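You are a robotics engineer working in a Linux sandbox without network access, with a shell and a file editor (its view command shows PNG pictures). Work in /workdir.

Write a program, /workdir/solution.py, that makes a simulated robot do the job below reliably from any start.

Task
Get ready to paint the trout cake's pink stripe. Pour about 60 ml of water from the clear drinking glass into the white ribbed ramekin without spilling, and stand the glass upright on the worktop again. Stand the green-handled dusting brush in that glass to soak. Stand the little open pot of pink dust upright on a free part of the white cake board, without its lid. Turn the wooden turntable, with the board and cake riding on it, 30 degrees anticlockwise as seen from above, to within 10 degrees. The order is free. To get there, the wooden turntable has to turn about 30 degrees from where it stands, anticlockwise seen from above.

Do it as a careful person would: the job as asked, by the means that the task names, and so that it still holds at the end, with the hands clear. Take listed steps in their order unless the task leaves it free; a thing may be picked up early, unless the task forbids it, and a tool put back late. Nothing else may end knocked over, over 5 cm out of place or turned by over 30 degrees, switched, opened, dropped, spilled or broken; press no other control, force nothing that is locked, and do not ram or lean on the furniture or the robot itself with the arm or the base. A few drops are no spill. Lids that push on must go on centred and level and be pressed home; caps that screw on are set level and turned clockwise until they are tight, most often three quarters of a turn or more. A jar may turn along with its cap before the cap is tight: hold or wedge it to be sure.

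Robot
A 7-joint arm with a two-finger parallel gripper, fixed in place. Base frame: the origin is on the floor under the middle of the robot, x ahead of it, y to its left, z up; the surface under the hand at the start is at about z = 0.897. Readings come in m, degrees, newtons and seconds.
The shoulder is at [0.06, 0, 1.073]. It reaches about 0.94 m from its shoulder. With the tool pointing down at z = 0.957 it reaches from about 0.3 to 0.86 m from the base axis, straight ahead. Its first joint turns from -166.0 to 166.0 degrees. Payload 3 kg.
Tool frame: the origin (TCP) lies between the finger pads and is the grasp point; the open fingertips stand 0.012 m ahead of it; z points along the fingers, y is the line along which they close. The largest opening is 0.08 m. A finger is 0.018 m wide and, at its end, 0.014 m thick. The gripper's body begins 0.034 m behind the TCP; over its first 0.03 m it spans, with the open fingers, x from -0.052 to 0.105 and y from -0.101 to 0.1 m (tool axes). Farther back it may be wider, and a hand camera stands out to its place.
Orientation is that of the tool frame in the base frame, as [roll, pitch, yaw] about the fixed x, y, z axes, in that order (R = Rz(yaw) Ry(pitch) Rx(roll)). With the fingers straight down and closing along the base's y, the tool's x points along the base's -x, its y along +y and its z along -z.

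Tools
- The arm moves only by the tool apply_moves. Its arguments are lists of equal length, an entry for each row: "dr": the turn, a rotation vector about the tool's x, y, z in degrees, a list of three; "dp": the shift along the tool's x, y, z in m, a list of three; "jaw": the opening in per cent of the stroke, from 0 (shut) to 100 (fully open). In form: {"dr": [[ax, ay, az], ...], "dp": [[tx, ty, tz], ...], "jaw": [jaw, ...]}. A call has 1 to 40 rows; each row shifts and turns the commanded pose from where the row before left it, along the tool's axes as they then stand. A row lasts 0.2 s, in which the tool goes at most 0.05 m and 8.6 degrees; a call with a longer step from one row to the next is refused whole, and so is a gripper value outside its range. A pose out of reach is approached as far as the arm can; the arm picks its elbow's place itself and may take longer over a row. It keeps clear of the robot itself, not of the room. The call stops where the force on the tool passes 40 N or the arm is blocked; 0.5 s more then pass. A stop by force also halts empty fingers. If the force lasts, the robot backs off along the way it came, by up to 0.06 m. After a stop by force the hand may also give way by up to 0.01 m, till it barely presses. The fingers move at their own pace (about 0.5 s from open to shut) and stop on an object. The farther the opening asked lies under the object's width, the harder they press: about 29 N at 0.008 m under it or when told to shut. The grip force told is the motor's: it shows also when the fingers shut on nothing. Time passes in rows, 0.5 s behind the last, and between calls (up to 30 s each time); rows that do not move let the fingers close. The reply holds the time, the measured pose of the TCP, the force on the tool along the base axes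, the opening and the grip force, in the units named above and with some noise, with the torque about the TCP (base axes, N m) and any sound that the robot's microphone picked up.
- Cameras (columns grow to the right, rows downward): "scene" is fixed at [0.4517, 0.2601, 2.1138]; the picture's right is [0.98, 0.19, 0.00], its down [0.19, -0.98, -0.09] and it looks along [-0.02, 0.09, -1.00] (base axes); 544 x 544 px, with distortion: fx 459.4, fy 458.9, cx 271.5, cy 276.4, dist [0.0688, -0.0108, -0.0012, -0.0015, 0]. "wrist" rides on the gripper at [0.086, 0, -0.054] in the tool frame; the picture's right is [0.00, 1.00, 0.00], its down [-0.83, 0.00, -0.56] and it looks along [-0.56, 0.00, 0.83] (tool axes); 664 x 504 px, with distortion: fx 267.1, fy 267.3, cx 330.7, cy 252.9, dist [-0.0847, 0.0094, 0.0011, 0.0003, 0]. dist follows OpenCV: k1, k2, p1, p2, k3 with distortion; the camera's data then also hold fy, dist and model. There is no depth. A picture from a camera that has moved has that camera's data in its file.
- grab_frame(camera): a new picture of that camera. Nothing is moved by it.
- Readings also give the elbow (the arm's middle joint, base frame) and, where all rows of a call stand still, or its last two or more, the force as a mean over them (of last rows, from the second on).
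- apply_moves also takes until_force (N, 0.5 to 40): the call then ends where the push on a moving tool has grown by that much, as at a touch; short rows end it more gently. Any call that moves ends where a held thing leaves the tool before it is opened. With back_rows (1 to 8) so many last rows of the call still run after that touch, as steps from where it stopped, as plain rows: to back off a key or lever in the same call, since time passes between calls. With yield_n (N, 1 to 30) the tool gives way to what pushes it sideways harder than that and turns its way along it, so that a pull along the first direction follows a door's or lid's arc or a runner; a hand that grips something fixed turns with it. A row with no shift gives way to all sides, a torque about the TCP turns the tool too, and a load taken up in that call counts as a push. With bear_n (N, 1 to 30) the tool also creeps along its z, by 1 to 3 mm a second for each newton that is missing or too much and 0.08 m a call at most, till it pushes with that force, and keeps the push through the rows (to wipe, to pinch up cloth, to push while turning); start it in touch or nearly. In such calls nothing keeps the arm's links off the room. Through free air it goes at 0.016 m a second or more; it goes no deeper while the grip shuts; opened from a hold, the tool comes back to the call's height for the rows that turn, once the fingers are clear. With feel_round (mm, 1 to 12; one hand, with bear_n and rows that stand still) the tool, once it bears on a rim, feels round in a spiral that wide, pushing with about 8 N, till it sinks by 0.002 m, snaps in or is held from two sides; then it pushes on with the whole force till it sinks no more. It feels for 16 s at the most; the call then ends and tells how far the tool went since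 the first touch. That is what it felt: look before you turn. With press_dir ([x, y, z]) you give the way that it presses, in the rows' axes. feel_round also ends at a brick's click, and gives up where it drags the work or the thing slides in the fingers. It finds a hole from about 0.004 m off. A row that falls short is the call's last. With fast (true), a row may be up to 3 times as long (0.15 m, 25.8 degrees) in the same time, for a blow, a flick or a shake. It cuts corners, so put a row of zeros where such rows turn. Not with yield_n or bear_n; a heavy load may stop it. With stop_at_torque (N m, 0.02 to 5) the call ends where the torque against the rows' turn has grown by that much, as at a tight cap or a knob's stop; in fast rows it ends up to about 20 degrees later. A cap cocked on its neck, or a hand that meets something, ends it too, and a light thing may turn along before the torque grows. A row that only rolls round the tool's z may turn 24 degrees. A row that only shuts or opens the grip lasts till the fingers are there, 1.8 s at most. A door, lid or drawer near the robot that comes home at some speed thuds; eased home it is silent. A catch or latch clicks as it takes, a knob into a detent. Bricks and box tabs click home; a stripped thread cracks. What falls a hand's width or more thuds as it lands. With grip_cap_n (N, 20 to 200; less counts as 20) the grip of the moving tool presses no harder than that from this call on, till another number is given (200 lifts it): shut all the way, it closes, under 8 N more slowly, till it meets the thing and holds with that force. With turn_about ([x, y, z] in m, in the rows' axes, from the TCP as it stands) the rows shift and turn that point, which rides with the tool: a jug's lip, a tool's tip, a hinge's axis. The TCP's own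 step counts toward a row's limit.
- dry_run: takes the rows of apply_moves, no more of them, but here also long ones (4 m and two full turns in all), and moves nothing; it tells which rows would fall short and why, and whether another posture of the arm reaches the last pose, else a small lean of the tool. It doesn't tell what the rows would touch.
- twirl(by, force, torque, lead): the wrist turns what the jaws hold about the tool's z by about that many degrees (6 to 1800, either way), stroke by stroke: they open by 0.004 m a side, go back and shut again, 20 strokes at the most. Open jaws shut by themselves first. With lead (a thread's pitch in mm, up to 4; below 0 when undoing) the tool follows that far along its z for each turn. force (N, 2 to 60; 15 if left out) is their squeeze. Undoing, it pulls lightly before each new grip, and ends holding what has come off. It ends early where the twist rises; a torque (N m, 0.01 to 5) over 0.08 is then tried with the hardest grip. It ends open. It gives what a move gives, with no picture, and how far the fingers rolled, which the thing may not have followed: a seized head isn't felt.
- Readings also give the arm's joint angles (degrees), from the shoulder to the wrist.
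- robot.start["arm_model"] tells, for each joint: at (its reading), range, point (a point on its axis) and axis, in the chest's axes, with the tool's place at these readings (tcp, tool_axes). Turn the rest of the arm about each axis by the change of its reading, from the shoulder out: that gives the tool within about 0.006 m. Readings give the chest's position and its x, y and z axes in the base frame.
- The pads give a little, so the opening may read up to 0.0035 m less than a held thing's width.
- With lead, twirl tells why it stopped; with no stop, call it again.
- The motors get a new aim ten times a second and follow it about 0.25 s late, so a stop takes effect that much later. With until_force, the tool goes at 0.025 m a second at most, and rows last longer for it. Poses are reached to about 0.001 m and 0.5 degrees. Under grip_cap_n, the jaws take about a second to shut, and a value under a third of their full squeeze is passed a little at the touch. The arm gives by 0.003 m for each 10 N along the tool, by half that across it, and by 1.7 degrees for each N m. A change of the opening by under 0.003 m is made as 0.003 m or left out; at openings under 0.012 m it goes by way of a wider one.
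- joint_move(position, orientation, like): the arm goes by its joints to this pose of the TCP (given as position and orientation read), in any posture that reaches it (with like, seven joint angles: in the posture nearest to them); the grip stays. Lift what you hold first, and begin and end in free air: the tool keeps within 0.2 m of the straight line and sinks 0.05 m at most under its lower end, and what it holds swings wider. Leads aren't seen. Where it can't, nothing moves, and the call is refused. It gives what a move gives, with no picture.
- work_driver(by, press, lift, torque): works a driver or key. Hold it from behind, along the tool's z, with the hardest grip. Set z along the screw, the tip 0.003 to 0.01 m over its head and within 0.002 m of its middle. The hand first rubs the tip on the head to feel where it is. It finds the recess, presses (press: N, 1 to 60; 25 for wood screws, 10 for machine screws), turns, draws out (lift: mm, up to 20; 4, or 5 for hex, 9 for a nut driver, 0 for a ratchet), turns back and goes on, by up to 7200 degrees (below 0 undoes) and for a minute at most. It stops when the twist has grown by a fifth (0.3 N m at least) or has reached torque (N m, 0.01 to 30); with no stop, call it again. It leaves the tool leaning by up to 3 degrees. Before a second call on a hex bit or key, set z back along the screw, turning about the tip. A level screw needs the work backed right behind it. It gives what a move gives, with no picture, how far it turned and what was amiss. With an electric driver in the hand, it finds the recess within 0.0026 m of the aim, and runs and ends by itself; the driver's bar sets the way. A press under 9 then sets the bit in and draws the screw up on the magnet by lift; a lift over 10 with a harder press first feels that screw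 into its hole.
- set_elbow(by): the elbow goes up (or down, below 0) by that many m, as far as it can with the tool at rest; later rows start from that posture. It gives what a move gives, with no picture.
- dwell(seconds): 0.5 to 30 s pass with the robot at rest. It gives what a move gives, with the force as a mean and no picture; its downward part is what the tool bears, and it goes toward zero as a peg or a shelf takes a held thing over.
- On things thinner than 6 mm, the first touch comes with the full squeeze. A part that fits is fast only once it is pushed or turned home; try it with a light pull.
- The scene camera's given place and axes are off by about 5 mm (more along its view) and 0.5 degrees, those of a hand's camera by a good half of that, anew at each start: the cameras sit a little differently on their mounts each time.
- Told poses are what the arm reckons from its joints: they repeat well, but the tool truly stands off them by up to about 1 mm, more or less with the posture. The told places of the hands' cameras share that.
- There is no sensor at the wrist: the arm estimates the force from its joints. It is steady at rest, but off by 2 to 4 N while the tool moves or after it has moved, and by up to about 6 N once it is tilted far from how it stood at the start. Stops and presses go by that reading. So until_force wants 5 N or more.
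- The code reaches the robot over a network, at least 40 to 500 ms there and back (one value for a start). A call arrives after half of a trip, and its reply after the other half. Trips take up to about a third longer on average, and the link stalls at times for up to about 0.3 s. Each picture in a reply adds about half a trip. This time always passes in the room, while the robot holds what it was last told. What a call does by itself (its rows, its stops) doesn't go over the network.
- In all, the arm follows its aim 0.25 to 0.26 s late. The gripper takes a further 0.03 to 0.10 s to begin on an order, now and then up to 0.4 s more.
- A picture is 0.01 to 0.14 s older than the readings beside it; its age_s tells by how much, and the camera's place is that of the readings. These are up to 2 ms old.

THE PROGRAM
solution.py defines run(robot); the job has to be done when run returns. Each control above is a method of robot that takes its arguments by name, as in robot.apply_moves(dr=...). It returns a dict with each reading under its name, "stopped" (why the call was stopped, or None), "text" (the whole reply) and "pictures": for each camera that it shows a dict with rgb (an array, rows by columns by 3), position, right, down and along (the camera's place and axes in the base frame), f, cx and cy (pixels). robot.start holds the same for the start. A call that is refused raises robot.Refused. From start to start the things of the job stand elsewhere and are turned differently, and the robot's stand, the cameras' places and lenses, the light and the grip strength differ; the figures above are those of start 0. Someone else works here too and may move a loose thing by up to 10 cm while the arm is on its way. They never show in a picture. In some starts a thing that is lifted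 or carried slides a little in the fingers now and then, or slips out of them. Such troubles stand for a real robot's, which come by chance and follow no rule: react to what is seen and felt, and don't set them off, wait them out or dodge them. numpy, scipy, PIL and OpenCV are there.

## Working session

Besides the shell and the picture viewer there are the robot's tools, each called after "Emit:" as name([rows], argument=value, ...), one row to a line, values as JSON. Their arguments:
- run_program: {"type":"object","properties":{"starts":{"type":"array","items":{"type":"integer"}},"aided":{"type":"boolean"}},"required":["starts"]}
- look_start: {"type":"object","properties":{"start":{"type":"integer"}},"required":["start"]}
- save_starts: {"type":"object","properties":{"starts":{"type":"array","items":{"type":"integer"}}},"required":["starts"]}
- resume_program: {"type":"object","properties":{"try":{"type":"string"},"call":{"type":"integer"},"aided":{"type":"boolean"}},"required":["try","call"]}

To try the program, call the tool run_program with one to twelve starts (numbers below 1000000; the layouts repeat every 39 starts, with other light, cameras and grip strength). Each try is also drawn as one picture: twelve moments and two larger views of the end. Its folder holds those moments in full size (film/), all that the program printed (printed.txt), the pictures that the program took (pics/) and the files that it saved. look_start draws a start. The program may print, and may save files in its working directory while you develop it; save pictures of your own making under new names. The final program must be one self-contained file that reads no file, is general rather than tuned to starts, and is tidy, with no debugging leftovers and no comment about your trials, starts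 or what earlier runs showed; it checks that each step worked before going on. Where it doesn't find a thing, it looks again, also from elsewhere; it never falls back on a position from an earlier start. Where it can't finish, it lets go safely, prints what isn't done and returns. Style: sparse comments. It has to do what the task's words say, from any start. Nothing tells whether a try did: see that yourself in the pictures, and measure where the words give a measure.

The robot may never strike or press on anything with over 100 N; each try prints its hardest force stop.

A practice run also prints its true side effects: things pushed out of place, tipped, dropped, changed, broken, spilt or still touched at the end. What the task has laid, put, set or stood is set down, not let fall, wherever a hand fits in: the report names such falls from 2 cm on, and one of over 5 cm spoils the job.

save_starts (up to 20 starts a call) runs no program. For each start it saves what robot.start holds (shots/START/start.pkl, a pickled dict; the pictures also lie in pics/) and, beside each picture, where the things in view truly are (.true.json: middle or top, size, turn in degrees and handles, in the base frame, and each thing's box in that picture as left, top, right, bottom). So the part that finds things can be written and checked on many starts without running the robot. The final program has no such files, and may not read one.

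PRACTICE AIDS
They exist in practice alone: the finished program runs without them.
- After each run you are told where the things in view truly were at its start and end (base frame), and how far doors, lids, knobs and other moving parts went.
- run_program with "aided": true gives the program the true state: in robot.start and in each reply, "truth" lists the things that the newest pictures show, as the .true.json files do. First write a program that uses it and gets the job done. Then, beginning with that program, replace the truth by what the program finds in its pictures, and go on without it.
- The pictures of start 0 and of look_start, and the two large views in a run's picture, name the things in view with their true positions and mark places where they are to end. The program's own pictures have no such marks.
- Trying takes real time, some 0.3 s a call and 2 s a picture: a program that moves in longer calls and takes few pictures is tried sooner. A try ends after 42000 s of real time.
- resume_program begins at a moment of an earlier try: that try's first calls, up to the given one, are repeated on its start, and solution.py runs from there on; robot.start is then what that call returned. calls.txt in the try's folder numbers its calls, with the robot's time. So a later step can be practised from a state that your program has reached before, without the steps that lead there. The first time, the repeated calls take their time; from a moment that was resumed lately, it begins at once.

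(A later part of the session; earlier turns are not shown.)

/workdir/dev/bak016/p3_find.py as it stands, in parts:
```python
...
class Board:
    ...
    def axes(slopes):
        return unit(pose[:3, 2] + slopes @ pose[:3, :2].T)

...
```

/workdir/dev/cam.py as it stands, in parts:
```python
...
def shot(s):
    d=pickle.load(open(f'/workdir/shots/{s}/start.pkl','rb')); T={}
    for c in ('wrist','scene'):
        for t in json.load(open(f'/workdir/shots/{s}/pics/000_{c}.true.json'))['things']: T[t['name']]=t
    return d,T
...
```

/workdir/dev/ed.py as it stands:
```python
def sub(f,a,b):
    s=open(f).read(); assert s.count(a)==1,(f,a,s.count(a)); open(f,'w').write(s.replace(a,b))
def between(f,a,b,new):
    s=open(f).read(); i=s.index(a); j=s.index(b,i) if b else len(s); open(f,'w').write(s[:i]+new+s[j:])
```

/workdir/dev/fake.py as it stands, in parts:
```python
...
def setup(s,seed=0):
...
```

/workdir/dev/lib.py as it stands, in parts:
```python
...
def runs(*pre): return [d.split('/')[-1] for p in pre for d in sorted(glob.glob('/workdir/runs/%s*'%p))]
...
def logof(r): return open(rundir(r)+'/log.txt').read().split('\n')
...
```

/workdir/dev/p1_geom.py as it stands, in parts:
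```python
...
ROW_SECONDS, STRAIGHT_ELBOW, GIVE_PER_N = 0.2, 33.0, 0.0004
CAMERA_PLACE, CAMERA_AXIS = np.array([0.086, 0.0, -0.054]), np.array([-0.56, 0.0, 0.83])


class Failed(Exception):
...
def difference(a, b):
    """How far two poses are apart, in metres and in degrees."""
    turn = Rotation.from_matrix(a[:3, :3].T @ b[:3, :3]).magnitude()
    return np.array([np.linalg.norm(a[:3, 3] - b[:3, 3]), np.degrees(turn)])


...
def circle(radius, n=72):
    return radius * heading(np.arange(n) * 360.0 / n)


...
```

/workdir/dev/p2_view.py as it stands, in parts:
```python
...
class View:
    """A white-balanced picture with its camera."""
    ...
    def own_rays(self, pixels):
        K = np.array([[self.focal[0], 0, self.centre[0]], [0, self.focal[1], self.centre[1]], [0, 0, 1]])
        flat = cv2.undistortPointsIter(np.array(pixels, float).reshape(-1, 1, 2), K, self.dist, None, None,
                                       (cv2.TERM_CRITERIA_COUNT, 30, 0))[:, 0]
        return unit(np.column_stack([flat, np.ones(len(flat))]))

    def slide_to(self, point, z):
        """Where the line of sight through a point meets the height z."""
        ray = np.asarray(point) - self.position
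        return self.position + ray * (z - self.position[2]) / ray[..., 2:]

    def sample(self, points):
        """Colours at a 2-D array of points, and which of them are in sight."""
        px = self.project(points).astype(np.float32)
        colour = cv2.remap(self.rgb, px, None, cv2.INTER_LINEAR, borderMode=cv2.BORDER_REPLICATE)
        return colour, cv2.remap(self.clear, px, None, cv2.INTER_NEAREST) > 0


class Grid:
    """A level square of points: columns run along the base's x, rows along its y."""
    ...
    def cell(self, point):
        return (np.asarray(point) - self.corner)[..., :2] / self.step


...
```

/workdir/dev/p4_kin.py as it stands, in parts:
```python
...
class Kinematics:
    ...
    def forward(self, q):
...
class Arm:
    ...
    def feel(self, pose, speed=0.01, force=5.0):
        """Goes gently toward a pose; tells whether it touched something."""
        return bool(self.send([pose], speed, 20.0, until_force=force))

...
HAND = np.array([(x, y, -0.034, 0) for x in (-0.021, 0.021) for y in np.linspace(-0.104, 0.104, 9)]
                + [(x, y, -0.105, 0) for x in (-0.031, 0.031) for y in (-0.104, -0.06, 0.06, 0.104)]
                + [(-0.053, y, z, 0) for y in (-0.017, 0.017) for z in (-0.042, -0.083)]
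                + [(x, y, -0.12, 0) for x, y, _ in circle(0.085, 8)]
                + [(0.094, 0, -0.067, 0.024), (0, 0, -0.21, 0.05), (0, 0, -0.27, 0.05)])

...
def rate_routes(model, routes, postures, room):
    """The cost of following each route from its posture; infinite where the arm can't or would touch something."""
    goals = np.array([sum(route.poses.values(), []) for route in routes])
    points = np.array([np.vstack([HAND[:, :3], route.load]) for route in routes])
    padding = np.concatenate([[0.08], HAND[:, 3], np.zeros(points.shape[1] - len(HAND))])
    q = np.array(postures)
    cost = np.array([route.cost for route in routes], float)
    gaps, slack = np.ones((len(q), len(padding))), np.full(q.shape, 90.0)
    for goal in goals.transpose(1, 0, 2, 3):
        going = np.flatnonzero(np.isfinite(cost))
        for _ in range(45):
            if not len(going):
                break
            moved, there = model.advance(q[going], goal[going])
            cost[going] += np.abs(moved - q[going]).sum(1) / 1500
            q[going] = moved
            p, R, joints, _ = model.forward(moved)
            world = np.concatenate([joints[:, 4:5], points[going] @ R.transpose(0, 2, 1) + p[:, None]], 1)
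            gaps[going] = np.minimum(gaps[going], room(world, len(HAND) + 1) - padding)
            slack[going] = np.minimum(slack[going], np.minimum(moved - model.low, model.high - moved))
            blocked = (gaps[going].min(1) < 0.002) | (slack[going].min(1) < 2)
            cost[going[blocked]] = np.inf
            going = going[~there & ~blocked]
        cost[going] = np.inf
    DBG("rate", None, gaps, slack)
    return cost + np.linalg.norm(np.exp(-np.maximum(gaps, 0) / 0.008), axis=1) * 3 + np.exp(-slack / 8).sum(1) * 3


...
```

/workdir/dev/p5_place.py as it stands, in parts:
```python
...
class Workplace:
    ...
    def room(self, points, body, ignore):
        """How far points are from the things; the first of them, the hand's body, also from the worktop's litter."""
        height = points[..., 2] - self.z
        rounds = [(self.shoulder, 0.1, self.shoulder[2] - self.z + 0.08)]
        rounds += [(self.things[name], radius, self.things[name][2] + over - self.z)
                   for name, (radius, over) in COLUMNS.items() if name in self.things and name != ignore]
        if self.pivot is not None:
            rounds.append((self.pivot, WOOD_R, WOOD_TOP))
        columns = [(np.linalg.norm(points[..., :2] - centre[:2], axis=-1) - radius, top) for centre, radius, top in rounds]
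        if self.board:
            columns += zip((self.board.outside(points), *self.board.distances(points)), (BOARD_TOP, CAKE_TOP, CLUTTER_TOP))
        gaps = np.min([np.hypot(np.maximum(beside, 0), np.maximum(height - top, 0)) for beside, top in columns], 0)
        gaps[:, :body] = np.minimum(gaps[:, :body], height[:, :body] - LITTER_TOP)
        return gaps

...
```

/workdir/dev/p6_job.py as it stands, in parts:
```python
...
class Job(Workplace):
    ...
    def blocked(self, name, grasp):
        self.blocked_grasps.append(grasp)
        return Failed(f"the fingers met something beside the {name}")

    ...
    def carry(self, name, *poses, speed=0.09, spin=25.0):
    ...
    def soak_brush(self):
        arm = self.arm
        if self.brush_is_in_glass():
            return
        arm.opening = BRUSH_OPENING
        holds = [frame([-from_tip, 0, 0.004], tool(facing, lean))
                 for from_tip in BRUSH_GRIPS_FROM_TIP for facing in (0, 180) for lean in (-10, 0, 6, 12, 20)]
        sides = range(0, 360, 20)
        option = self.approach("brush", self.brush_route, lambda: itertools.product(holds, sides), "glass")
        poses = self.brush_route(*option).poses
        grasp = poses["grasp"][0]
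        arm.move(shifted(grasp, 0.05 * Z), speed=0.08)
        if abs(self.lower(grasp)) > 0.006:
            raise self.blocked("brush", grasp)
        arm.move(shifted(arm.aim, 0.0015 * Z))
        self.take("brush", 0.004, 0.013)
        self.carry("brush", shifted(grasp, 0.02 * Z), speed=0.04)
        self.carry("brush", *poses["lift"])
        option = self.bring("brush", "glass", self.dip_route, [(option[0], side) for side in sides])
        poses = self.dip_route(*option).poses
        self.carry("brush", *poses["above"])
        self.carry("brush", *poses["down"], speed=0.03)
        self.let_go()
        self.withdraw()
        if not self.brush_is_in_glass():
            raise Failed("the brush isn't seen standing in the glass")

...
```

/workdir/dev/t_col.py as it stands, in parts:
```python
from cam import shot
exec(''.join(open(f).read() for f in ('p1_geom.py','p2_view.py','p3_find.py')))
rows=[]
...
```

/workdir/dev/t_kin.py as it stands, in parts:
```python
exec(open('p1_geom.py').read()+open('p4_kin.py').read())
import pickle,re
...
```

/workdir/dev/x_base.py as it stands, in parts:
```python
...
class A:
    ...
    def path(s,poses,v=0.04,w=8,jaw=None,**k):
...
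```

Emit:
run_program(starts=[16,19,20,22,24,28], aided=true)

```text
start 16: the program ran to its end; ended at 294 s after 162 calls; force stops 0; side effects: none; picture: runs/018_start16/film.png
truly, at the start (base frame, m): water glass middle [0.539, 0.17, 0.928], turned 141.0 degrees; ramekin middle [0.709, 0.408, 0.914], turned 26.0 degrees; dusting brush middle [0.435, 0.251, 0.897], turned 54.0 degrees; pink dust pot middle [0.905, -0.025, 0.905], turned 87.0 degrees; cake board middle [0.384, 0.613, 0.933], turned 166.0 degrees; wooden turntable middle [0.338, 0.59, 0.918], turned to -0.0 degrees (shut 0.0, open 360.0); trout cake middle [0.378, 0.603, 0.978], turned 166.0 degrees; green pot lid middle [0.416, 0.464, 0.941], turned 162.0 degrees; green dust pot middle [0.472, 0.482, 0.953], turned 82.0 degrees
truly, at the end (base frame, m): water glass middle [0.546, 0.164, 0.928], turned 141.0 degrees; ramekin middle [0.709, 0.408, 0.914], turned 26.0 degrees; dusting brush middle [0.529, 0.198, 0.985], turned -159.0 degrees; pink dust pot middle [0.571, 0.538, 0.953], turned 150.0 degrees; cake board middle [0.366, 0.633, 0.933], turned -164.0 degrees; wooden turntable middle [0.338, 0.59, 0.918], turned to 29.9 degrees (shut 0.0, open 360.0); flat brush middle [0.674, 0.171, 0.894], turned -35.0 degrees; pink pot lid middle [0.704, 0.127, 0.894], turned 141.0 degrees; green pot lid middle [0.468, 0.519, 0.941], turned -168.0 degrees; green dust pot middle [0.508, 0.563, 0.953], turned 112.0 degrees
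truly, parts that move: wooden turntable turns from 0 (shut) to 360 (open) degrees: -0 at the start, -0 to 30 on the way, 29.9 at the end
Done: turn the turntable
Done: pour the water
Done: stand the pink dust on the board
Done: stand the brush in the glass
Done: take the hand clear
[] ['111.1', '52.38']

start 19: the program ran to its end; ended at 384 s after 202 calls; force stops 0; side effects: none; picture: runs/018_start19/film.png
truly, at the start (base frame, m): water glass middle [0.553, 0.107, 0.937], turned 133.0 degrees; ramekin middle [0.81, 0.325, 0.923], turned -99.0 degrees; dusting brush middle [0.461, 0.201, 0.906], turned 46.0 degrees; pink dust pot middle [0.823, -0.153, 0.914], turned 167.0 degrees; cake board middle [0.458, 0.567, 0.942], turned 158.0 degrees; wooden turntable middle [0.41, 0.549, 0.927], turned to -0.0 degrees (shut 0.0, open 360.0); trout cake middle [0.451, 0.557, 0.987], turned 158.0 degrees; green pot lid middle [0.47, 0.414, 0.95], turned 154.0 degrees; green dust pot middle [0.529, 0.425, 0.962], turned 74.0 degrees
truly, at the end (base frame, m): water glass middle [0.558, 0.101, 0.937], turned 130.0 degrees; ramekin middle [0.81, 0.325, 0.923], turned -99.0 degrees; dusting brush middle [0.544, 0.137, 0.994], turned -179.0 degrees; pink dust pot middle [0.634, 0.462, 0.962], turned -128.0 degrees; cake board middle [0.444, 0.588, 0.942], turned -172.0 degrees; wooden turntable middle [0.41, 0.549, 0.927], turned to 29.2 degrees (shut 0.0, open 360.0); flat brush middle [0.688, 0.089, 0.903], turned -42.0 degrees; pink pot lid middle [0.711, 0.042, 0.903], turned 133.0 degrees; green pot lid middle [0.528, 0.461, 0.95], turned -177.0 degrees; green dust pot middle [0.574, 0.499, 0.962], turned 104.0 degrees
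truly, parts that move: wooden turntable turns from 0 (shut) to 360 (open) degrees: -0 at the start, -0 to 29.4 on the way, 29.2 at the end
Done: turn the turntable
Done: pour the water
Done: stand the pink dust on the board
Done: stand the brush in the glass
Done: take the hand clear
['a b c soak_brush the arm fell short', 'a b c soak_brush the arm fell short'] ['111.7', '53.96']

start 20: the program ran to its end; ended at 312 s after 162 calls; force stops 0; side effects: none; picture: runs/018_start20/film.png
truly, at the start (base frame, m): water glass middle [0.492, -0.303, 0.944], turned 97.0 degrees; ramekin middle [0.682, -0.266, 0.93], turned 5.0 degrees; dusting brush middle [0.474, -0.172, 0.913], turned 10.0 degrees; pink dust pot middle [0.507, -0.468, 0.921], turned -60.0 degrees; cake board middle [0.691, 0.123, 0.949], turned 122.0 degrees; wooden turntable middle [0.642, 0.138, 0.934], turned to -0.0 degrees (shut 0.0, open 360.0); trout cake middle [0.68, 0.119, 0.995], turned 122.0 degrees; green pot lid middle [0.61, -0.007, 0.957], turned 118.0 degrees; green dust pot middle [0.663, -0.033, 0.969], turned 38.0 degrees
truly, at the end (base frame, m): water glass middle [0.492, -0.314, 0.944], turned 99.0 degrees; ramekin middle [0.682, -0.266, 0.93], turned 5.0 degrees; island worktop top [0.818, 0.108, 0.907], turned 97.0 degrees; dusting brush middle [0.507, -0.28, 1.001], turned 151.0 degrees; pink dust pot middle [0.588, 0.354, 0.969], turned -25.0 degrees; cake board middle [0.693, 0.148, 0.949], turned 151.0 degrees; wooden turntable middle [0.642, 0.138, 0.934], turned to 29.0 degrees (shut 0.0, open 360.0); flat brush middle [0.59, -0.398, 0.91], turned -79.0 degrees; pink pot lid middle [0.58, -0.448, 0.91], turned 97.0 degrees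; green pot lid middle [0.684, -0.004, 0.957], turned 146.0 degrees; green dust pot middle [0.743, -0.001, 0.969], turned 67.0 degrees; mixing dish middle [0.679, -0.522, 0.914], turned 97.0 degrees
truly, parts that move: wooden turntable turns from 0 (shut) to 360 (open) degrees: -0 at the start, -0 to 29.2 on the way, 29 at the end
Done: turn the turntable
Done: pour the water
Done: stand the pink dust on the board
Done: stand the brush in the glass
Done: take the hand clear
[] ['109.3', '50.28']

start 22: the program ran to its end; ended at 340 s after 166 calls; force stops 0; side effects: none; picture: runs/018_start22/film.png
truly, at the start (base frame, m): water glass middle [0.445, 0.122, 0.938], turned 134.0 degrees; ramekin middle [0.69, 0.344, 0.924], turned -95.0 degrees; dusting brush middle [0.352, 0.215, 0.907], turned 46.0 degrees; pink dust pot middle [0.851, -0.104, 0.915], turned -150.0 degrees; cake board middle [0.349, 0.582, 0.943], turned 159.0 degrees; wooden turntable middle [0.301, 0.564, 0.928], turned to -0.0 degrees (shut 0.0, open 360.0); flat brush middle [0.579, 0.103, 0.904], turned -41.0 degrees; pink pot lid middle [0.602, 0.058, 0.904], turned 133.0 degrees; work sheet middle [0.696, 0.009, 0.901], its own corners [[0.942, -0.019, 0.901], [0.647, 0.251, 0.901], [0.451, 0.037, 0.901], [0.746, -0.233, 0.901]], 100% lying open; mixing dish middle [0.726, 0.058, 0.908], turned 134.0 degrees; blue dust pot middle [0.506, 0.403, 0.963], turned 101.0 degrees
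truly, at the end (base frame, m): water glass middle [0.451, 0.113, 0.938], turned 134.0 degrees; ramekin middle [0.69, 0.344, 0.924], turned -95.0 degrees; dusting brush middle [0.424, 0.139, 0.995], turned -134.0 degrees; pink dust pot middle [0.519, 0.474, 0.963], turned 54.0 degrees; cake board middle [0.335, 0.603, 0.943], turned -173.0 degrees; wooden turntable middle [0.301, 0.564, 0.928], turned to 28.9 degrees (shut 0.0, open 360.0); flat brush middle [0.579, 0.103, 0.904], turned -41.0 degrees; pink pot lid middle [0.602, 0.058, 0.904], turned 133.0 degrees; green pot lid middle [0.419, 0.476, 0.951], turned -177.0 degrees; green dust pot middle [0.465, 0.513, 0.963], turned 103.0 degrees; mixing dish middle [0.726, 0.058, 0.908], turned 134.0 degrees; work sheet middle [0.696, 0.009, 0.901], its own corners [[0.942, -0.019, 0.901], [0.647, 0.251, 0.901], [0.451, 0.037, 0.901], [0.746, -0.233, 0.901]], 100% lying open
truly, parts that move: wooden turntable turns from 0 (shut) to 360 (open) degrees: -0 at the start, -0 to 28.9 on the way, 28.9 at the end
Done: turn the turntable
Done: pour the water
Done: stand the pink dust on the board
Done: stand the brush in the glass
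Done: take the hand clear
[] ['109.9', '51.33']

start 24: the program ran to its end; ended at 370 s after 190 calls; force stops 0; side effects: none; picture: runs/018_start24/film.png
truly, at the start (base frame, m): water glass middle [0.447, -0.368, 0.946], turned 87.0 degrees; ramekin middle [0.758, -0.472, 0.931], turned 92.0 degrees; dusting brush middle [0.45, -0.236, 0.915], turned 0.0 degrees; pink dust pot middle [0.406, -0.556, 0.923], turned 141.0 degrees; cake board middle [0.712, 0.02, 0.95], turned 112.0 degrees; wooden turntable middle [0.666, 0.043, 0.935], turned to -0.0 degrees (shut 0.0, open 360.0); green pot lid middle [0.611, -0.094, 0.959], turned 108.0 degrees; green dust pot middle [0.659, -0.129, 0.97], turned 28.0 degrees; blue dust pot middle [0.692, -0.217, 0.97], turned 54.0 degrees; blue pot lid middle [0.721, -0.17, 0.959], turned 107.0 degrees; trout cake middle [0.7, 0.019, 0.996], turned 112.0 degrees
truly, at the end (base frame, m): water glass middle [0.446, -0.377, 0.946], turned 88.0 degrees; ramekin middle [0.758, -0.472, 0.931], turned 92.0 degrees; dusting brush middle [0.466, -0.346, 1.002], turned 144.0 degrees; pink dust pot middle [0.644, 0.264, 0.97], turned 178.0 degrees; cake board middle [0.717, 0.046, 0.95], turned 142.0 degrees; wooden turntable middle [0.666, 0.043, 0.935], turned to 29.4 degrees (shut 0.0, open 360.0); flat brush middle [0.533, -0.478, 0.911], turned -88.0 degrees; pink pot lid middle [0.51, -0.526, 0.911], turned 87.0 degrees; green pot lid middle [0.685, -0.104, 0.959], turned 138.0 degrees; green dust pot middle [0.744, -0.11, 0.97], turned 58.0 degrees
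truly, parts that move: wooden turntable turns from 0 (shut) to 360 (open) degrees: -0 at the start, -0 to 29.7 on the way, 29.4 at the end
Done: turn the turntable
Done: pour the water
Done: stand the pink dust on the board
Done: stand the brush in the glass
Done: take the hand clear
[] ['110.5', '52.38']

start 28: the program ran to its end; ended at 391 s after 196 calls; force stops 0; side effects: none; picture: runs/018_start28/film.png
truly, at the start (base frame, m): water glass middle [0.593, 0.153, 0.937], turned 142.0 degrees; ramekin middle [0.693, 0.278, 0.923], turned 142.0 degrees; dusting brush middle [0.488, 0.232, 0.906], turned 54.0 degrees; pink dust pot middle [0.927, -0.088, 0.914], turned 149.0 degrees; cake board middle [0.434, 0.594, 0.942], turned 167.0 degrees; wooden turntable middle [0.388, 0.57, 0.927], turned to -0.0 degrees (shut 0.0, open 360.0); green pot lid middle [0.468, 0.445, 0.95], turned 162.0 degrees; green dust pot middle [0.524, 0.464, 0.962], turned 83.0 degrees; blue dust pot middle [0.615, 0.44, 0.962], turned 109.0 degrees; trout cake middle [0.428, 0.584, 0.988], turned 167.0 degrees; blue pot lid middle [0.594, 0.491, 0.95], turned 162.0 degrees
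truly, at the end (base frame, m): water glass middle [0.601, 0.146, 0.937], turned 134.0 degrees; ramekin middle [0.693, 0.278, 0.923], turned 142.0 degrees; dusting brush middle [0.586, 0.18, 0.994], turned -152.0 degrees; pink dust pot middle [0.2, 0.683, 0.962], turned 174.0 degrees; cake board middle [0.416, 0.614, 0.942], turned -164.0 degrees; wooden turntable middle [0.388, 0.57, 0.927], turned to 29.6 degrees (shut 0.0, open 360.0); flat brush middle [0.73, 0.154, 0.903], turned -31.0 degrees; pink pot lid middle [0.758, 0.111, 0.903], turned 142.0 degrees; green pot lid middle [0.519, 0.501, 0.95], turned -168.0 degrees; green dust pot middle [0.559, 0.545, 0.962], turned 112.0 degrees
truly, parts that move: wooden turntable turns from 0 (shut) to 360 (open) degrees: -0 at the start, -0 to 29.8 on the way, 29.6 at the end
Done: turn the turntable
Done: pour the water
Done: stand the pink dust on the board
Done: stand the brush in the glass
Done: take the hand clear
["a b c pour_water the ramekin isn't where it was", 'a b c soak_brush the arm has no free way there'] ['108.8', '109.3', '50.28']
```

```bash
cd /workdir/dev && python3 summ.py 018 | cut -c1-330; sed -n '/EMU brush/,$p' ../runs/018_start19/log.txt | grep -v "brush head\|TRUE" | cut -c1-150 | head -75
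```

```text
018_start16 rest -0.0 wood 0.8 ml 111/52 lower -0.1/-0.5/-0.5 in 1.00 cpu 37
      40:off glass 65; 95:off pot 98
018_start19 rest 0.3 wood 0.3 ml 112/54 lower -0.2/0.7/-1.8/2.9/-0.9 in 0/1.00 cpu 39
      40:off glass 60; 94:off pot 69; 128:off brush 84; 149:soak_brush the arm fell short; 153:moved brush 140mm (hand 154mm) tilt 76; 154:moved brush 15mm (hand 28mm) tilt 80; 154:soak_brush the arm fell short; 158:moved brush 169mm (hand 161mm) tilt 80; 159:moved brush 20mm (hand 15mm) tilt 89; 160:moved brush 8mm (hand 11mm) 
018_start20 rest 0.8 wood 0.6 ml 109/50 lower -0.3/-0.9/-0.6 in 1.00 cpu 46
      40:off glass 69; 94:off pot 64
018_start22 rest 1.3 wood 0.7 ml 110/51 lower -0.1/-0.3/-0.8 in 1.00 cpu 41
      40:off glass 87; 109:off pot 5; 135:off brush 71
018_start24 rest 0.9 wood -0.8 ml 111/52 lower -0.1/0.3/-1.9 in 1.00 cpu 44
018_start28 rest 0.7 wood 1.2 ml 109/109/50 lower 0.3/0.0/-0.6/0.1 in 1.00 cpu 48
      40:off glass 62; 57:pour_water the ramekin isn't where it was; 58:moved glass 182mm (hand 193mm) tilt 1; 59:moved glass 142mm (hand 120mm) tilt 1; 60:moved glass 24mm (hand 6mm) tilt 1; 61:moved glass 6mm (hand 16mm) tilt 1; 132:off pot 84; 164:soak_brush the arm has no free way there
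    EMU brush [-0.0584 -0.06    0.    ]
    EMU glass [-0.0519  0.0364  0.    ]
    rank brush_route 162 720 2.7296 (((<lean6> 280) [ -4 -25  19 128  13  80  54]))
125 joint t243 0 [0.4535, 0.146, 1.1696] q[ -5 -25  19 128  13  80  54] w0.0436 F[ 0 -2  0]  
126 apply t244 5 [0.412, 0.131, 1.0139] q[ -2 -26  20 152  17  57  51] w0.0296 F[ 0 -1  1]  
128 pic wrist
    brush [  0.4412   0.2199   0.9069 135.2849] 0.0110
    approach brush 0.0837
    rank brush_route 7 720 5.6120 (((<lean0> 260) [ 28 -21   0 126   0  75  73]))
129 apply t249 5 [0.4542, 0.1461, 1.1702] q[ -4 -25  18 128  13  80  54] w0.0296 F[ 0 -2 -1]  
130 joint t251 0 [0.4517, 0.2093, 1.1698] q[ 28 -21   0 126   0  75  73] w0.0296 F[ 0 -1  2]  
131 apply t252 4 [0.4518, 0.2092, 1.0136] q[ 26 -14   2 143   1  51  72] w0.0296 F[ 0 -1  0]  
133 pic wrist
    brush [  0.4416   0.2192   0.9069 136.2354] 0.0130
    approach brush 0.0008
134 apply t255 1 [0.4526, 0.2082, 1.0139] q[ 27 -13   1 143   1  51  71] w0.0296 F[ 0 -1  0]  
135 apply t256 4 [0.4532, 0.2086, 0.9637] q[ 26  -8   2 146   1  43  71] w0.0296 F[-1  0  1]  
136 apply t259 9 [0.4527, 0.2088, 0.9196] q[ 26  -3   2 147   0  35  71] w0.0296 F[ 1 -1 -1]  
137 apply t262 19 [0.4528, 0.2088, 0.9121] q[ 26  -2   2 148   0  34  71] w0.0296 F[ 0 -2  0] STOP stopped in row 12: the force on the tool changed by
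    lower -0.0018
138 apply t263 1 [0.4526, 0.2088, 0.9135] q[ 26  -2   2 148   0  34  71] w0.0296 F[ 0 -2 -1]  
139 apply t265 4 [0.4526, 0.2088, 0.9135] q[ 26  -2   2 148   0  34  71] w0.0096 F[ 0 -2 -1]  
    take brush 0.0096
140 apply t266 3 [0.4523, 0.2084, 0.9343] q[ 26  -5   2 147   0  38  72] w0.0096 F[ 0 -1 -2]  
141 apply t268 9 [0.4515, 0.2096, 1.0838] q[ 25 -18   3 136   1  62  71] w0.0094 F[ 0 -1 -1]  
    rank dip_route 4 18 3.3421 (((<lean0> 260) [ 25 -18   3 136   1  62  71]))
142 apply t275 29 [0.4497, 0.0178, 1.1079] q[ 49 -42 -47 141 -10  69 -83] w0.0093 F[2 0 0]  
144 pic wrist
    glass [0.5586 0.0997 0.9754] 0.7975
    rank dip_route 7 18 3.2017 (((<lean0> 260) [ 49 -42 -47 141 -10  69 -83]))
145 apply t278 3 [0.4903, -0.0129, 1.1083] q[ 52 -36 -53 135  -9  67 -83] w0.0092 F[ 1 -1  0]  
147 pic wrist
    glass [0.5585 0.0996 0.9754] 0.7912
148 apply t282 10 [0.5569, 0.1303, 1.095] q[  89  -50  -82  133   24   49 -100] w0.0092 F[ 4 -1  0]  
149 apply t286 18 [0.557, 0.1213, 1.0011] q[  96  -50  -94  135   20   43 -106] w0.0092 F[ 4  5 23]  
    trouble a b c soak_brush the arm fell short
153 apply t299 40 [0.4655, 0.1992, 1.1131] q[ 19 -23   6 138   4  56  54] w0.0091 F[ 1 -1  1]  
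154 apply t300 4 [0.4543, 0.2082, 1.1128] q[ 17 -19  10 133   3  67  69] w0.0091 F[ 0 -2  2]  
    trouble a b c soak_brush the arm fell short
158 apply t308 15 [0.4524, 0.2103, 0.9439] q[ 16  -6  12 146   3  39  70] w0.0091 F[ 1 -1  0]  
159 apply t309 5 [0.4523, 0.21, 0.9252] q[ 16  -3  12 147   2  36  70] w0.0089 F[ 1 -1  2] STOP stopped in row 5: the force on the tool changed by as 
160 apply t312 24 [0.4535, 0.2093, 0.9167] q[ 16  -2  12 147   2  35  71] w0.0089 F[ 1 -4  2] STOP stopped in row 12: the force on the tool changed by
161 apply t314 16 [0.4534, 0.2093, 0.9165] q[ 16  -2  12 147   2  35  70] w0.0089 F[ 1 -3  1] STOP stopped in row 3: the force on the tool changed by 
    lower 0.0029
162 apply t316 4 [0.4535, 0.2093, 0.9166] q[ 16  -2  12 147   2  35  70] w0.0299 F[ 1 -3  1]  
163 apply t318 6 [0.453, 0.2094, 0.9867] q[ 16 -11  12 144   4  46  69] w0.0299 F[0 0 0]  
164 apply t319 5 [0.4517, 0.2098, 1.1706] q[ 16 -21  10 126   4  75  68] w0.0299 F[ 1 -1  1]  
    rank view_route 15 18 0.0073 (((0 0) [  4   8   0  83   0 115   0]))
165 joint t322 0 [0.5606, 0.035, 1.2303] q[  8   8  -4  82   0 114   0] w0.0299 F[ 1 -1 -2]  
167 pic wrist
    rank view_route 15 18 0.0073 (((0 0) [ 19   8   0  83   0 115   0]))
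168 joint t325 0 [0.5347, 0.1606, 1.2306] q[ 16   8   4  83   0 114   0] w0.0299 F[-2 -2  2]  
170 pic wrist
    glass [0.5587 0.1008 0.9754] 0.8718
    brush in glass 0
    rank view_route 18 18 0.0043 (((0 0) [ 21 -19   0 121   0  88   0]))
171 joint t328 0 [0.4505, 0.1538, 1.1793] q[ 22 -19   0 121   0  88   0] w0.0299 F[ 2 -3  0]  
173 pic wrist
    rank view_route 18 18 0.0043 (((0 0) [ 38 -19   0 121   0  88   0]))
174 joint t331 0 [0.3894, 0.2602, 1.1795] q[ 37 -19   1 121   0  88   0] w0.0299 F[ 1  0 -1]  
176 pic wrist
    brush [  0.4441   0.2214   0.9069 135.0267] 0.0208
    glass [0.5587 0.1011 0.9754] 0.8576
    rank brush_route 141 720 0.9441 (((<lean6> 280) [ 25 -18  -2 123   5  77  67]))
177 joint t338 0 [0.4725, 0.1931, 1.1703] q[ 24 -18  -1 122   5  77  67] w0.0299 F[-1 -1  0]  
178 apply t339 4 [0.4725, 0.1934, 1.014] q[ 23 -10   0 139   7  54  64] w0.0299 F[0 0 1]  
180 pic wrist
    brush [  0.4433   0.2222   0.9069 135.5598] 0.0101
    approach brush 0.0011
181 apply t341 1 [0.4721, 0.1946, 1.014] q[ 24 -10   0 139   7  54  64] w0.0299 F[ 0 -1  0]  
182 apply t343 4 [0.4718, 0.1942, 0.9633] q[ 23  -5   0 142   8  46  63] w0.0299 F[ 0 -1  2]  
183 apply t345 9 [0.4721, 0.1942, 0.919] q[ 23   0   1 144   9  39  62] w0.0299 F[ 1 -2  0]  
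184 apply t348 19 [0.4724, 0.1943, 0.913] q[ 23   1   1 144   9  38  61] w0.0299 F[-1 -2  0] STOP stopped in row 11: the force on the tool changed by 
    lower -0.0009
185 apply t349 1 [0.4721, 0.1942, 0.9143] q[ 23   0   1 144   9  38  62] w0.0299 F[ 0 -2  0]  
```

```bash
cd /workdir/dev && grep -B14 -A3 "^    trouble" ../runs/018_start28/log.txt | grep -v "brush head" | cut -c1-160; grep EMU ../runs/018_start28/log.txt
```

```text
51 apply t106 4 [0.5923, 0.1555, 0.9589] q[ 22  13   4 120 -41  61 -55] w0.0662 F[ 2 -1  2]  
    take glass 0.0662
52 apply t107 3 [0.5919, 0.1547, 0.9708] q[ 22  12   4 120 -41  62 -56] w0.0662 F[ 1 -1 -2]  
        TRUE water glass [  0.593   0.152   0.949 142.      0.   ] inhand [-10.   -0.3  19.6]
53 apply t109 5 [0.5921, 0.1548, 1.0224] q[ 22   8   4 118 -38  67 -60] w0.0662 F[ 1  0 -2]  
        TRUE water glass [  0.593   0.152   1.001 142.      0.   ] inhand [-9.8 -0.1 19.3]
    rank pour_route 46 240 2.1735 (((<lean35> -90 25 (41.4164 61.8703) <lean35>) [ 22   8   4 118 -38  67 -60]))
54 apply t112 10 [0.7094, 0.287, 1.0222] q[ 25  29   8  90 -44  63 -78] w0.0655 F[ 0 -2 -2]  
        TRUE water glass [  0.712   0.284   1.    161.      1.   ] inhand [-9.5  0.1 20.5]
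        TRUE trout print [1.122 0.289 0.9   0.    0.   ] 
56 pic wrist
    ramekin [0.6963 0.2793 0.945 ] 0.3306
57 pic scene
    ramekin [0.6907 0.2779 0.945 ] 0.0000
    trouble a b c pour_water the ramekin isn't where it was
58 apply t119 17 [0.5835, 0.203, 1.1195] q[ 25   6   8 107 -35  81 -64] w0.0655 F[ 3  0 -1]  
        TRUE water glass [  0.585   0.199   1.098 137.      1.   ] inhand [-8.8 -0.3 20.1]
59 apply t122 12 [0.5995, 0.1487, 0.9897] q[ 20  11   5 119 -41  63 -58] w0.0651 F[1 1 1]  
--
161 pic wrist
    rank view_route 18 18 0.0043 (((0 0) [ 39 -19   0 121   0  88   0]))
162 joint t327 0 [0.3857, 0.2659, 1.1786] q[ 38 -19   1 121   0  88   0] w0.0444 F[ 0 -1  0]  
164 pic wrist
    brush [  0.4672   0.2483   0.906  143.6581] 0.0265
    ramekin [0.6933 0.28   0.945 ] 0.6011
    glass [0.6007 0.1462 0.9745] 0.5684
    EMU brush [ 0.0813 -0.0121  0.    ]
    EMU glass [-0.0668 -0.0251  0.    ]
    rank brush_route 0 720 inf ()
    trouble a b c soak_brush the arm has no free way there
    rank view_route 18 18 0.0017 (((0 0) [ 19 -11   0 113   0  88   0]))
165 joint t332 0 [0.5023, 0.1508, 1.1786] q[ 19 -10   0 112   0  88   0] w0.0444 F[-2  1  1]  
167 pic wrist
    EMU glass [-0.0289 -0.0543  0.    ]
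    EMU ramekin [ 0.0434 -0.0835  0.    ]
    EMU pot [ 0.0209 -0.0847  0.    ]
    EMU brush [ 0.0813 -0.0121  0.    ]
    EMU glass [-0.0668 -0.0251  0.    ]
```

```bash
cd /workdir/dev && cat > t_d.py <<'E'
from fake import *
import re
j=setup(0); out=[]; E=[]
for r in runs('014','015','016','017','018'):
    L=[l for l in logof(r)]; 
    i=max(k for k,l in enumerate(L) if 'take brush' in l)
    A=[l for l in L[i:] if ' apply ' in l]; k=[float(re.search(r' w(\S+)',l).group(1))>0.02 for l in A]
    if True in k:
        k=k.index(True); rk=[l for l in L[i:] if 'rank dip' in l][-1]
        out.append('%s %s %s>%s'%(r[9:],re.search(r'<lean(\d+)>',rk).group(1),*[re.search(r'F\[(.*?)\]',A[m]).group(1).split()[2] for m in (k-2,k-1)]))
    Q=np.array([re.search(r'q\[(.*?)\]',l).group(1).split() for l in L if ' q[' in l],float)
    P=j.arm.model.forward(Q)[2]; E.append(P[:,3])
print(' | '.join(out)); E=np.vstack(E); print(E.min(0),E.max(0))
print(E[np.argsort(E[:,0])[:6]])
E
python3 t_d.py; python3 - <<'E'
import cv2,numpy as np,glob
ims=[cv2.imread(glob.glob('/workdir/shots/%d/pics/*scene.png'%s)[0]) for s in (0,19,20,27)]
cv2.imwrite('/tmp/a.png',np.vstack([np.hstack(ims[:2]),np.hstack(ims[2:])]))
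E
```

```text
Traceback (most recent call last):
  File "/workdir/dev/t_d.py", line 9, in <module>
    k=k.index(True); rk=[l for l in L[i:] if 'rank dip' in l][-1]
                        ~~~~~~~~~~~~~~~~~~~~~~~~~~~~~~~~~~~~~^^^^
IndexError: list index out of range
```

View /tmp/a.png

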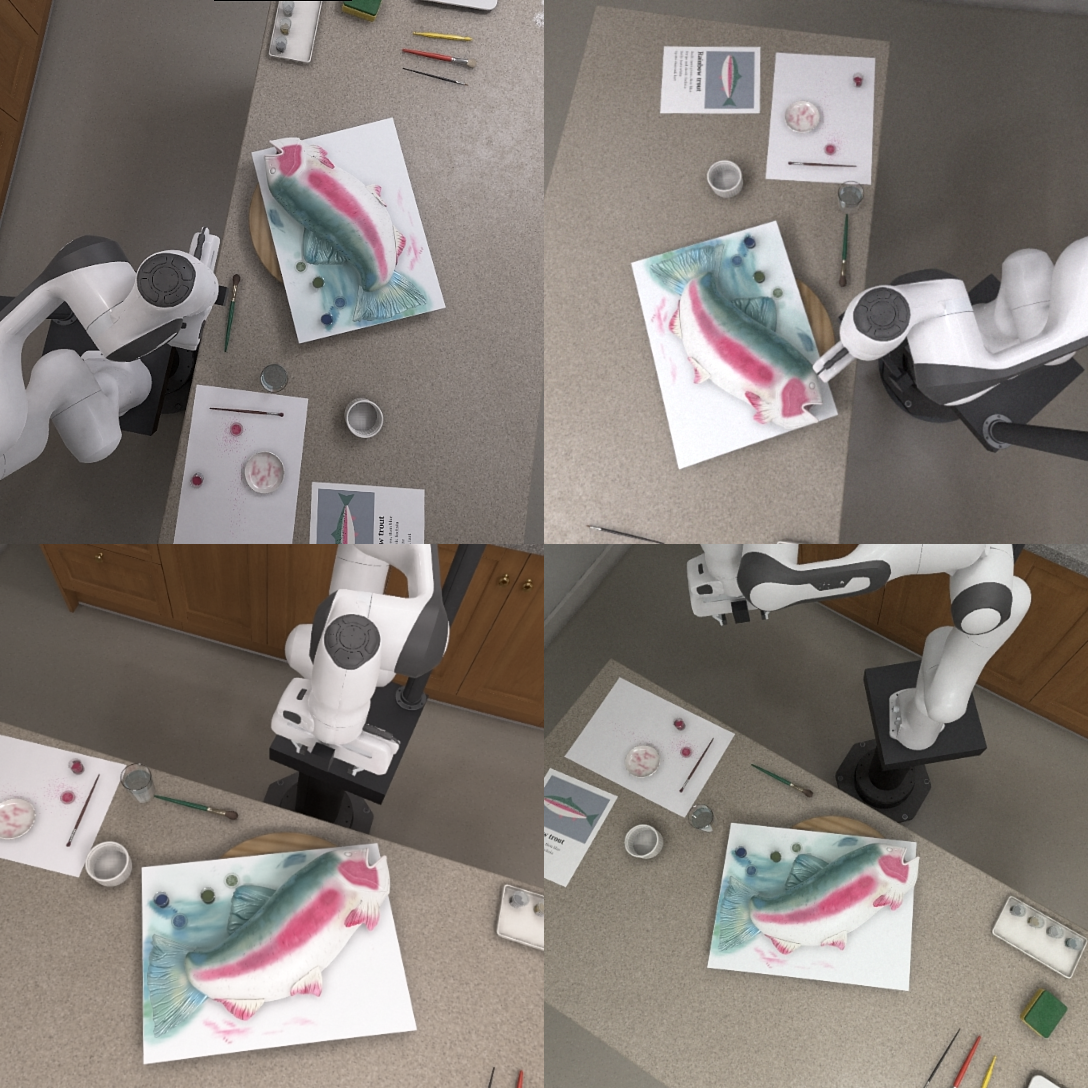

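```bash
cd /workdir/dev && sed -i "s/rk=\[l for l in L\[i:\] if 'rank dip' in l\]\[-1\]/rk=[l for l in L if 'rank brush_route' in l and 'lean' in l][-1]/" t_d.py && cat >> t_d.py <<'E'
for s,px in((19,(451,430)),(20,(410,156))):
    d,T=shot(s); v=View(d['pictures']['scene']); ray=v.axes@v.own_rays([px])[0]; p=v.slide_to(v.position+ray,d['chest position'][2]-0.333); print(s,p)
    for sg in(1,-1): print('  nearest elbow',np.sort(np.hypot(E[:,0]-p[0],E[:,1]-sg*p[1]))[:4])
E
python3 t_d.py
```

```text
0 12 0>0 | 14 12 -1>-1 | 27 6 1>1 | 37 0 3>3 | 38 6 0>-1 | 7 6 0>-1 | 1 12 1>0 | 10 12 -2>-2 | 11 12 -2>-2 | 12 12 -1>2 | 15 12 0>1 | 2 6 3>3 | 25 12 -3>1 | 3 12 1>2 | 4 12 -1>0 | 6 6 2>2 | 8 12 1>1 | 9 12 -2>2 | 1013 6 -1>-1 | 10808 6 3>2 | 2047 6 0>0 | 4222 6 2>5 | 5333 6 0>0 | 6464 6 1>2 | 7575 6 0>1 | 8686 6 1>0 | 9797 6 1>2 | 11016 6 -3>-3 | 12017 6 1>2 | 13021 6 0>2 | 14060 6 0>0 | 15038 6 -2>0 | 3101 6 -1>6 | 4222 6 1>2 | 8686 6 0>0 | 16 6 -1>-1 | 19 6 -1>-1 | 20 6 -1>-1 | 22 6 0>1 | 24 6 1>0 | 28 6 -1>1
[-0.1522 -0.2987  1.1484] [0.3758 0.2543 1.3994]
[[-0.1522 -0.0154  1.3207]
 [-0.1388 -0.009   1.3318]
 [-0.1353 -0.0067  1.3345]
 [-0.1043  0.0531  1.3501]
 [-0.104   0.0503  1.3508]
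 [-0.1026  0.034   1.354 ]]
19 [-0.1567  0.1833  0.74  ]
  nearest elbow [0.1039 0.1157 0.1179 0.1278]
  nearest elbow [0.1516 0.1565 0.1679 0.1722]
20 [-0.1502  0.1612  0.74  ]
  nearest elbow [0.0995 0.1041 0.109  0.1175]
  nearest elbow [0.1444 0.1458 0.1527 0.1548]
```

```bash
cd /workdir/dev && python3 - <<'E'
from ed import *
sub('p4_kin.py','''                + [(x, y, -0.12, 0) for x, y, _ in circle(0.085, 8)]
''','''                + [(x, 0, -0.032 - 0.1 * x, 0) for x in np.linspace(0.035, 0.095, 7)]
                + [(x, y, -0.12, 0) for x, y, _ in circle(0.085, 8)]
''')
sub('p4_kin.py','np.concatenate([[0.08], HAND[:, 3]','np.concatenate([[0.09, 0.08], HAND[:, 3]')
sub('p4_kin.py','joints[:, 4:5]','joints[:, 3:5]')
sub('p4_kin.py','len(HAND) + 1)','len(HAND) + 2)')
sub('p5_place.py','''        rounds += [(self.things[name], radius''','''        rounds += [(self.shoulder + POST_FROM_SHOULDER * [1, side, 1], 0.03, 2.0) for side in (-1, 1)]
        rounds += [(self.things[name], radius''')
sub('p5_place.py',"the first of them, the hand's body, also","the first of them, arm and hand, also")
sub('p1_geom.py','''np.array([-0.56, 0.0, 0.83])
''','''np.array([-0.56, 0.0, 0.83])
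POST_FROM_SHOULDER = np.array([-0.215, 0.17, 0.0])  # a post may stand on either rear corner of the robot's plate
''')
sub('p6_job.py','''        self.carry("brush", *poses["down"], speed=0.03)
''','''        self.carry("brush", *poses["down"][:-1], speed=0.035)
        if arm.feel(poses["down"][-1], speed=0.015, force=7) and difference(arm.pose, poses["down"][-1])[0] > 0.009:
            raise self.blocked("brush", grasp)
''')
sub('p6_job.py','the fingers met something beside the {name}','the hand met something beside the {name}')
E
python3 - <<'E'
import cv2,numpy as np,glob
import sys; sys.path.insert(0,'/workdir/dev')
from lib import *
ims=[]
for s in range(40):
    d,T=shot(s); v=View(d['pictures']['scene']); g=Grid([-0.05,0,d['chest position'][2]-0.333],0.36,0.005); c,seen=v.sample(g.points)
    im=(np.clip(c*1.6,0,255)*seen[...,None]).astype(np.uint8)
    for y in(.17,-.17): cv2.circle(im,tuple(g.cell([-0.155,y,0]).astype(int)),2,(255,0,0),-1)
    ims.append(im[::-1])
cv2.imwrite('/tmp/a.png',np.vstack([np.hstack(ims[i:i+8]) for i in range(0,40,8)])[...,::-1])
E
nproc; (for k in 0 1 2; do OMP_NUM_THREADS=1 python3 fake.py $(seq $k 3 38) > /tmp/f$k.txt & done; wait; sort -n /tmp/f[012].txt)
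```

```text
2
 0  12 1.8 0 15 0 s0|304 2.3 -120 L35 -75 -25  s6|139 3.4 20 180 r41 90 0.125 s0|317 3.2 L20 240 s29          29s
 1  11 1.8 0 15 0 s-|198 2.5 -120 L35 -75 -25  s7|232 2.5 20 -90 r41 15 0.125 s49| 27 4.1 L20 120 s-6          30s
 2  11 1.9 0 15 0 s-|130 2.8 -90 L45 -75 40  s-15| 21 4.4 35 0 r61 -90 0.19 s0| 75 1.6 L12 280 s-3          15s
 3  11 1.8 0 15 0 s0|297 2.3 -90 L35 -75 25  s7  | 63 2.9 20 0 r41 0 0.125 s-0| 74 1.5 L12 280 s-3          21s
 4  11 1.8 0 15 0 s0|212 2.4 -120 L35 -75 25  s6 |199 2.8 20 180 r41 90 0.125 s0| 71 1.8 L12 280 s17          33s
 5  11 1.8 0 15 0 s0|282 2.3 -90 L35 -75 25  s7  |120 2.8 5 -30 r41 -90 0.125 s-0| 74 1.5 L12 280 s-3          25s
 6  11 1.8 0 15 0 s-| 51 4.2 -90 L55 -90 52  s-24| 59 3.0 20 -30 r41 15 0.125 s25|117 1.4 L12 260 s-2          16s
 7  11 1.8 0 15 0 s-| 72 3.5 -90 L45 -90 52  s2  | 21 4.0 35 -30 r61 -90 0.19 s-1|150 1.4 L12 260 s-2          16s
 8  11 1.9 0 15 0 s-|119 2.8 -90 L45 -90 40  s4  |123 3.0 20 -60 r41 90 0.125 s-0|275 1.5 L12 260 s-3          23s
 9  11 1.8 0 15 0 s-|287 2.3 -90 L35 -75 25  s6  | 65 3.2 20 -30 r41 -30 0.125 s-0| 75 1.5 L12 280 s-3          23s
10  11 1.8 0 15 0 s0| 60 4.2 -90 L55 -90 52  s-21|192 2.9 5 -30 r41 -30 0.125 s0|218 1.4 L12 260 s-3          24s
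11  11 1.8 0 15 0 s-|317 2.3 -120 L35 -75 -25  s5| 77 3.1 20 -30 r41 0 0.125 s-0| 78 1.6 L12 280 s18          26s
12  11 1.9 0 15 0 s0|115 2.9 -90 L45 -75 40  s-14|149 2.5 5 -60 r41 -135 0.125 s-0| 80 1.7 L12 280 s18          25s
13  11 1.8 0 15 0 s-|110 3.1 -90 L45 -75 40  s-17|209 2.6 20 90 r41 90 0.125 s-0| 71 1.5 L12 280 s-3          28s
14  11 1.8 0 15 0 s-|263 2.3 -120 L35 -75 -25  s7|200 2.7 5 -60 r41 -135 0.125 s-0| 32 3.0 L20 260 s30          31s
15  11 1.8 0 15 0 s-|101 3.4 -90 L45 -90 52  s7  | 18 4.9 35 0 r41 0 0.125 s-0|207 1.5 L12 260 s-3          17s
16  11 1.8 0 15 0 s-|231 2.3 -90 L35 -75 25  s7  | 55 3.1 20 0 r41 0 0.125 s-0| 69 1.5 L12 280 s-3          20s
17  11 1.9 0 15 0 s-|243 2.4 -90 L35 -75 25  s8  |229 2.1 5 -135 r41 -135 0.125 s1|258 1.8 L20 260 s15          37s
18  11 1.8 0 15 0 s0|129 2.9 -90 L45 -75 40  s-16|160 2.7 5 -60 r41 -90 0.125 s-0| 70 1.6 L12 280 s-3          24s
19  12 1.8 0 15 0 s0|184 2.6 -90 L35 -90 40  s7  |116 2.8 20 -30 r41 0 0.125 s-0| 72 1.6 L12 280 s-3          21s
20  11 1.9 0 15 0 s0|283 2.3 -90 L35 -75 25  s7  |205 2.6 20 90 r41 90 0.125 s-1| 73 1.5 L12 280 s-3          34s
21  11 1.9 0 15 0 s0|306 2.3 -120 L35 -75 -25  s5| 54 3.0 20 0 r41 0 0.125 s-0| 79 1.7 L12 280 s17          21s
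22  11 1.9 0 15 0 s0|246 2.4 -120 L35 -75 25  s7 | 65 2.6 20 -60 r41 90 0.125 s-0| 72 2.1 L12 280 s-4          22s
23  11 1.9 0 15 0 s-|252 2.3 -90 L35 -75 25  s7  |214 2.5 20 90 r41 90 0.125 s-2| 81 1.5 L12 280 s-3          34s
24  11 1.9 0 15 0 s0|128 2.9 -90 L45 -75 40  s-18|180 2.8 5 -30 r41 -30 0.125 s0| 74 1.5 L12 280 s-3          25s
25  11 2.2 0 15 0 s-|314 2.2 -120 L35 -75 -25  s6| 75 2.9 20 -60 r41 90 0.125 s-0| 71 1.9 L12 280 s18          24s
26  11 1.8 0 15 0 s0|284 2.4 -120 L35 -90 25  s6 |223 2.5 5 -60 r41 -135 0.125 s0|190 2.6 L20 260 s14          37s
27  11 1.8 0 15 0 s0| 15 6.3 -65 L55 -90 65  s-53|151 2.5 5 -30 r41 -30 0.125 s-0|144 1.4 L12 240 s-2          21s
28  11 1.8 0 15 0 s0|279 2.3 -90 L35 -75 25  s6  | 21 3.8 35 -30 r61 -90 0.19 s-1| 75 1.5 L12 280 s-2          20s
29  11 1.9 0 15 0 s-|184 2.5 -90 L35 -90 40  s5  | 46 3.1 20 0 r41 0 0.125 s-0|285 1.5 L12 260 s-3          25s
30  11 1.8 0 15 0 s-|262 2.3 -90 L35 -75 25  s5  | 58 2.9 20 -30 r41 0 0.125 s-0| 78 1.5 L12 280 s-2          23s
31  11 1.9 0 15 0 s-|122 2.8 -90 L45 -90 40  s5  |119 2.8 5 -30 r41 -30 0.125 s-0|194 1.4 L12 260 s-3          23s
32  11 1.8 0 15 0 s0| 85 3.4 -90 L45 -90 52  s0  | 25 4.4 20 0 r41 0 0.125 s0 |206 1.4 L12 240 s-3          16s
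33  11 1.9 0 15 0 s-|262 2.4 -120 L35 -75 25  s6 | 46 3.3 20 0 r41 0 0.125 s0 | 76 1.7 L12 280 s17          22s
34  11 1.9 0 15 0 s0|256 2.3 -120 L35 -75 -25  s7|129 2.3 5 -30 r41 -135 0.125 s-0| 61 2.9 L20 260 s32          27s
35  11 1.8 0 15 0 s0|271 2.4 -120 L35 -75 25  s6 | 55 2.9 20 -30 r41 0 0.125 s-25| 77 1.8 L12 280 s-4          15s
36  11 1.8 0 15 0 s0|335 2.2 -120 L35 -75 -25  s5| 66 2.8 20 -60 r41 90 0.125 s-0|244 1.8 L12 280 s17          30s
37  12 1.8 0 15 0 s-|324 2.2 -120 L35 -75 -25  s4|206 2.7 5 -60 r41 15 0.125 s21|301 3.9 B0 60 s0             29s
38  12 1.8 0 15 0 s0|189 2.7 -120 L35 -75 -25  s7|256 2.7 5 -90 r41 15 0.125 s22| 36 4.2 L6 0 s-37            25s
```

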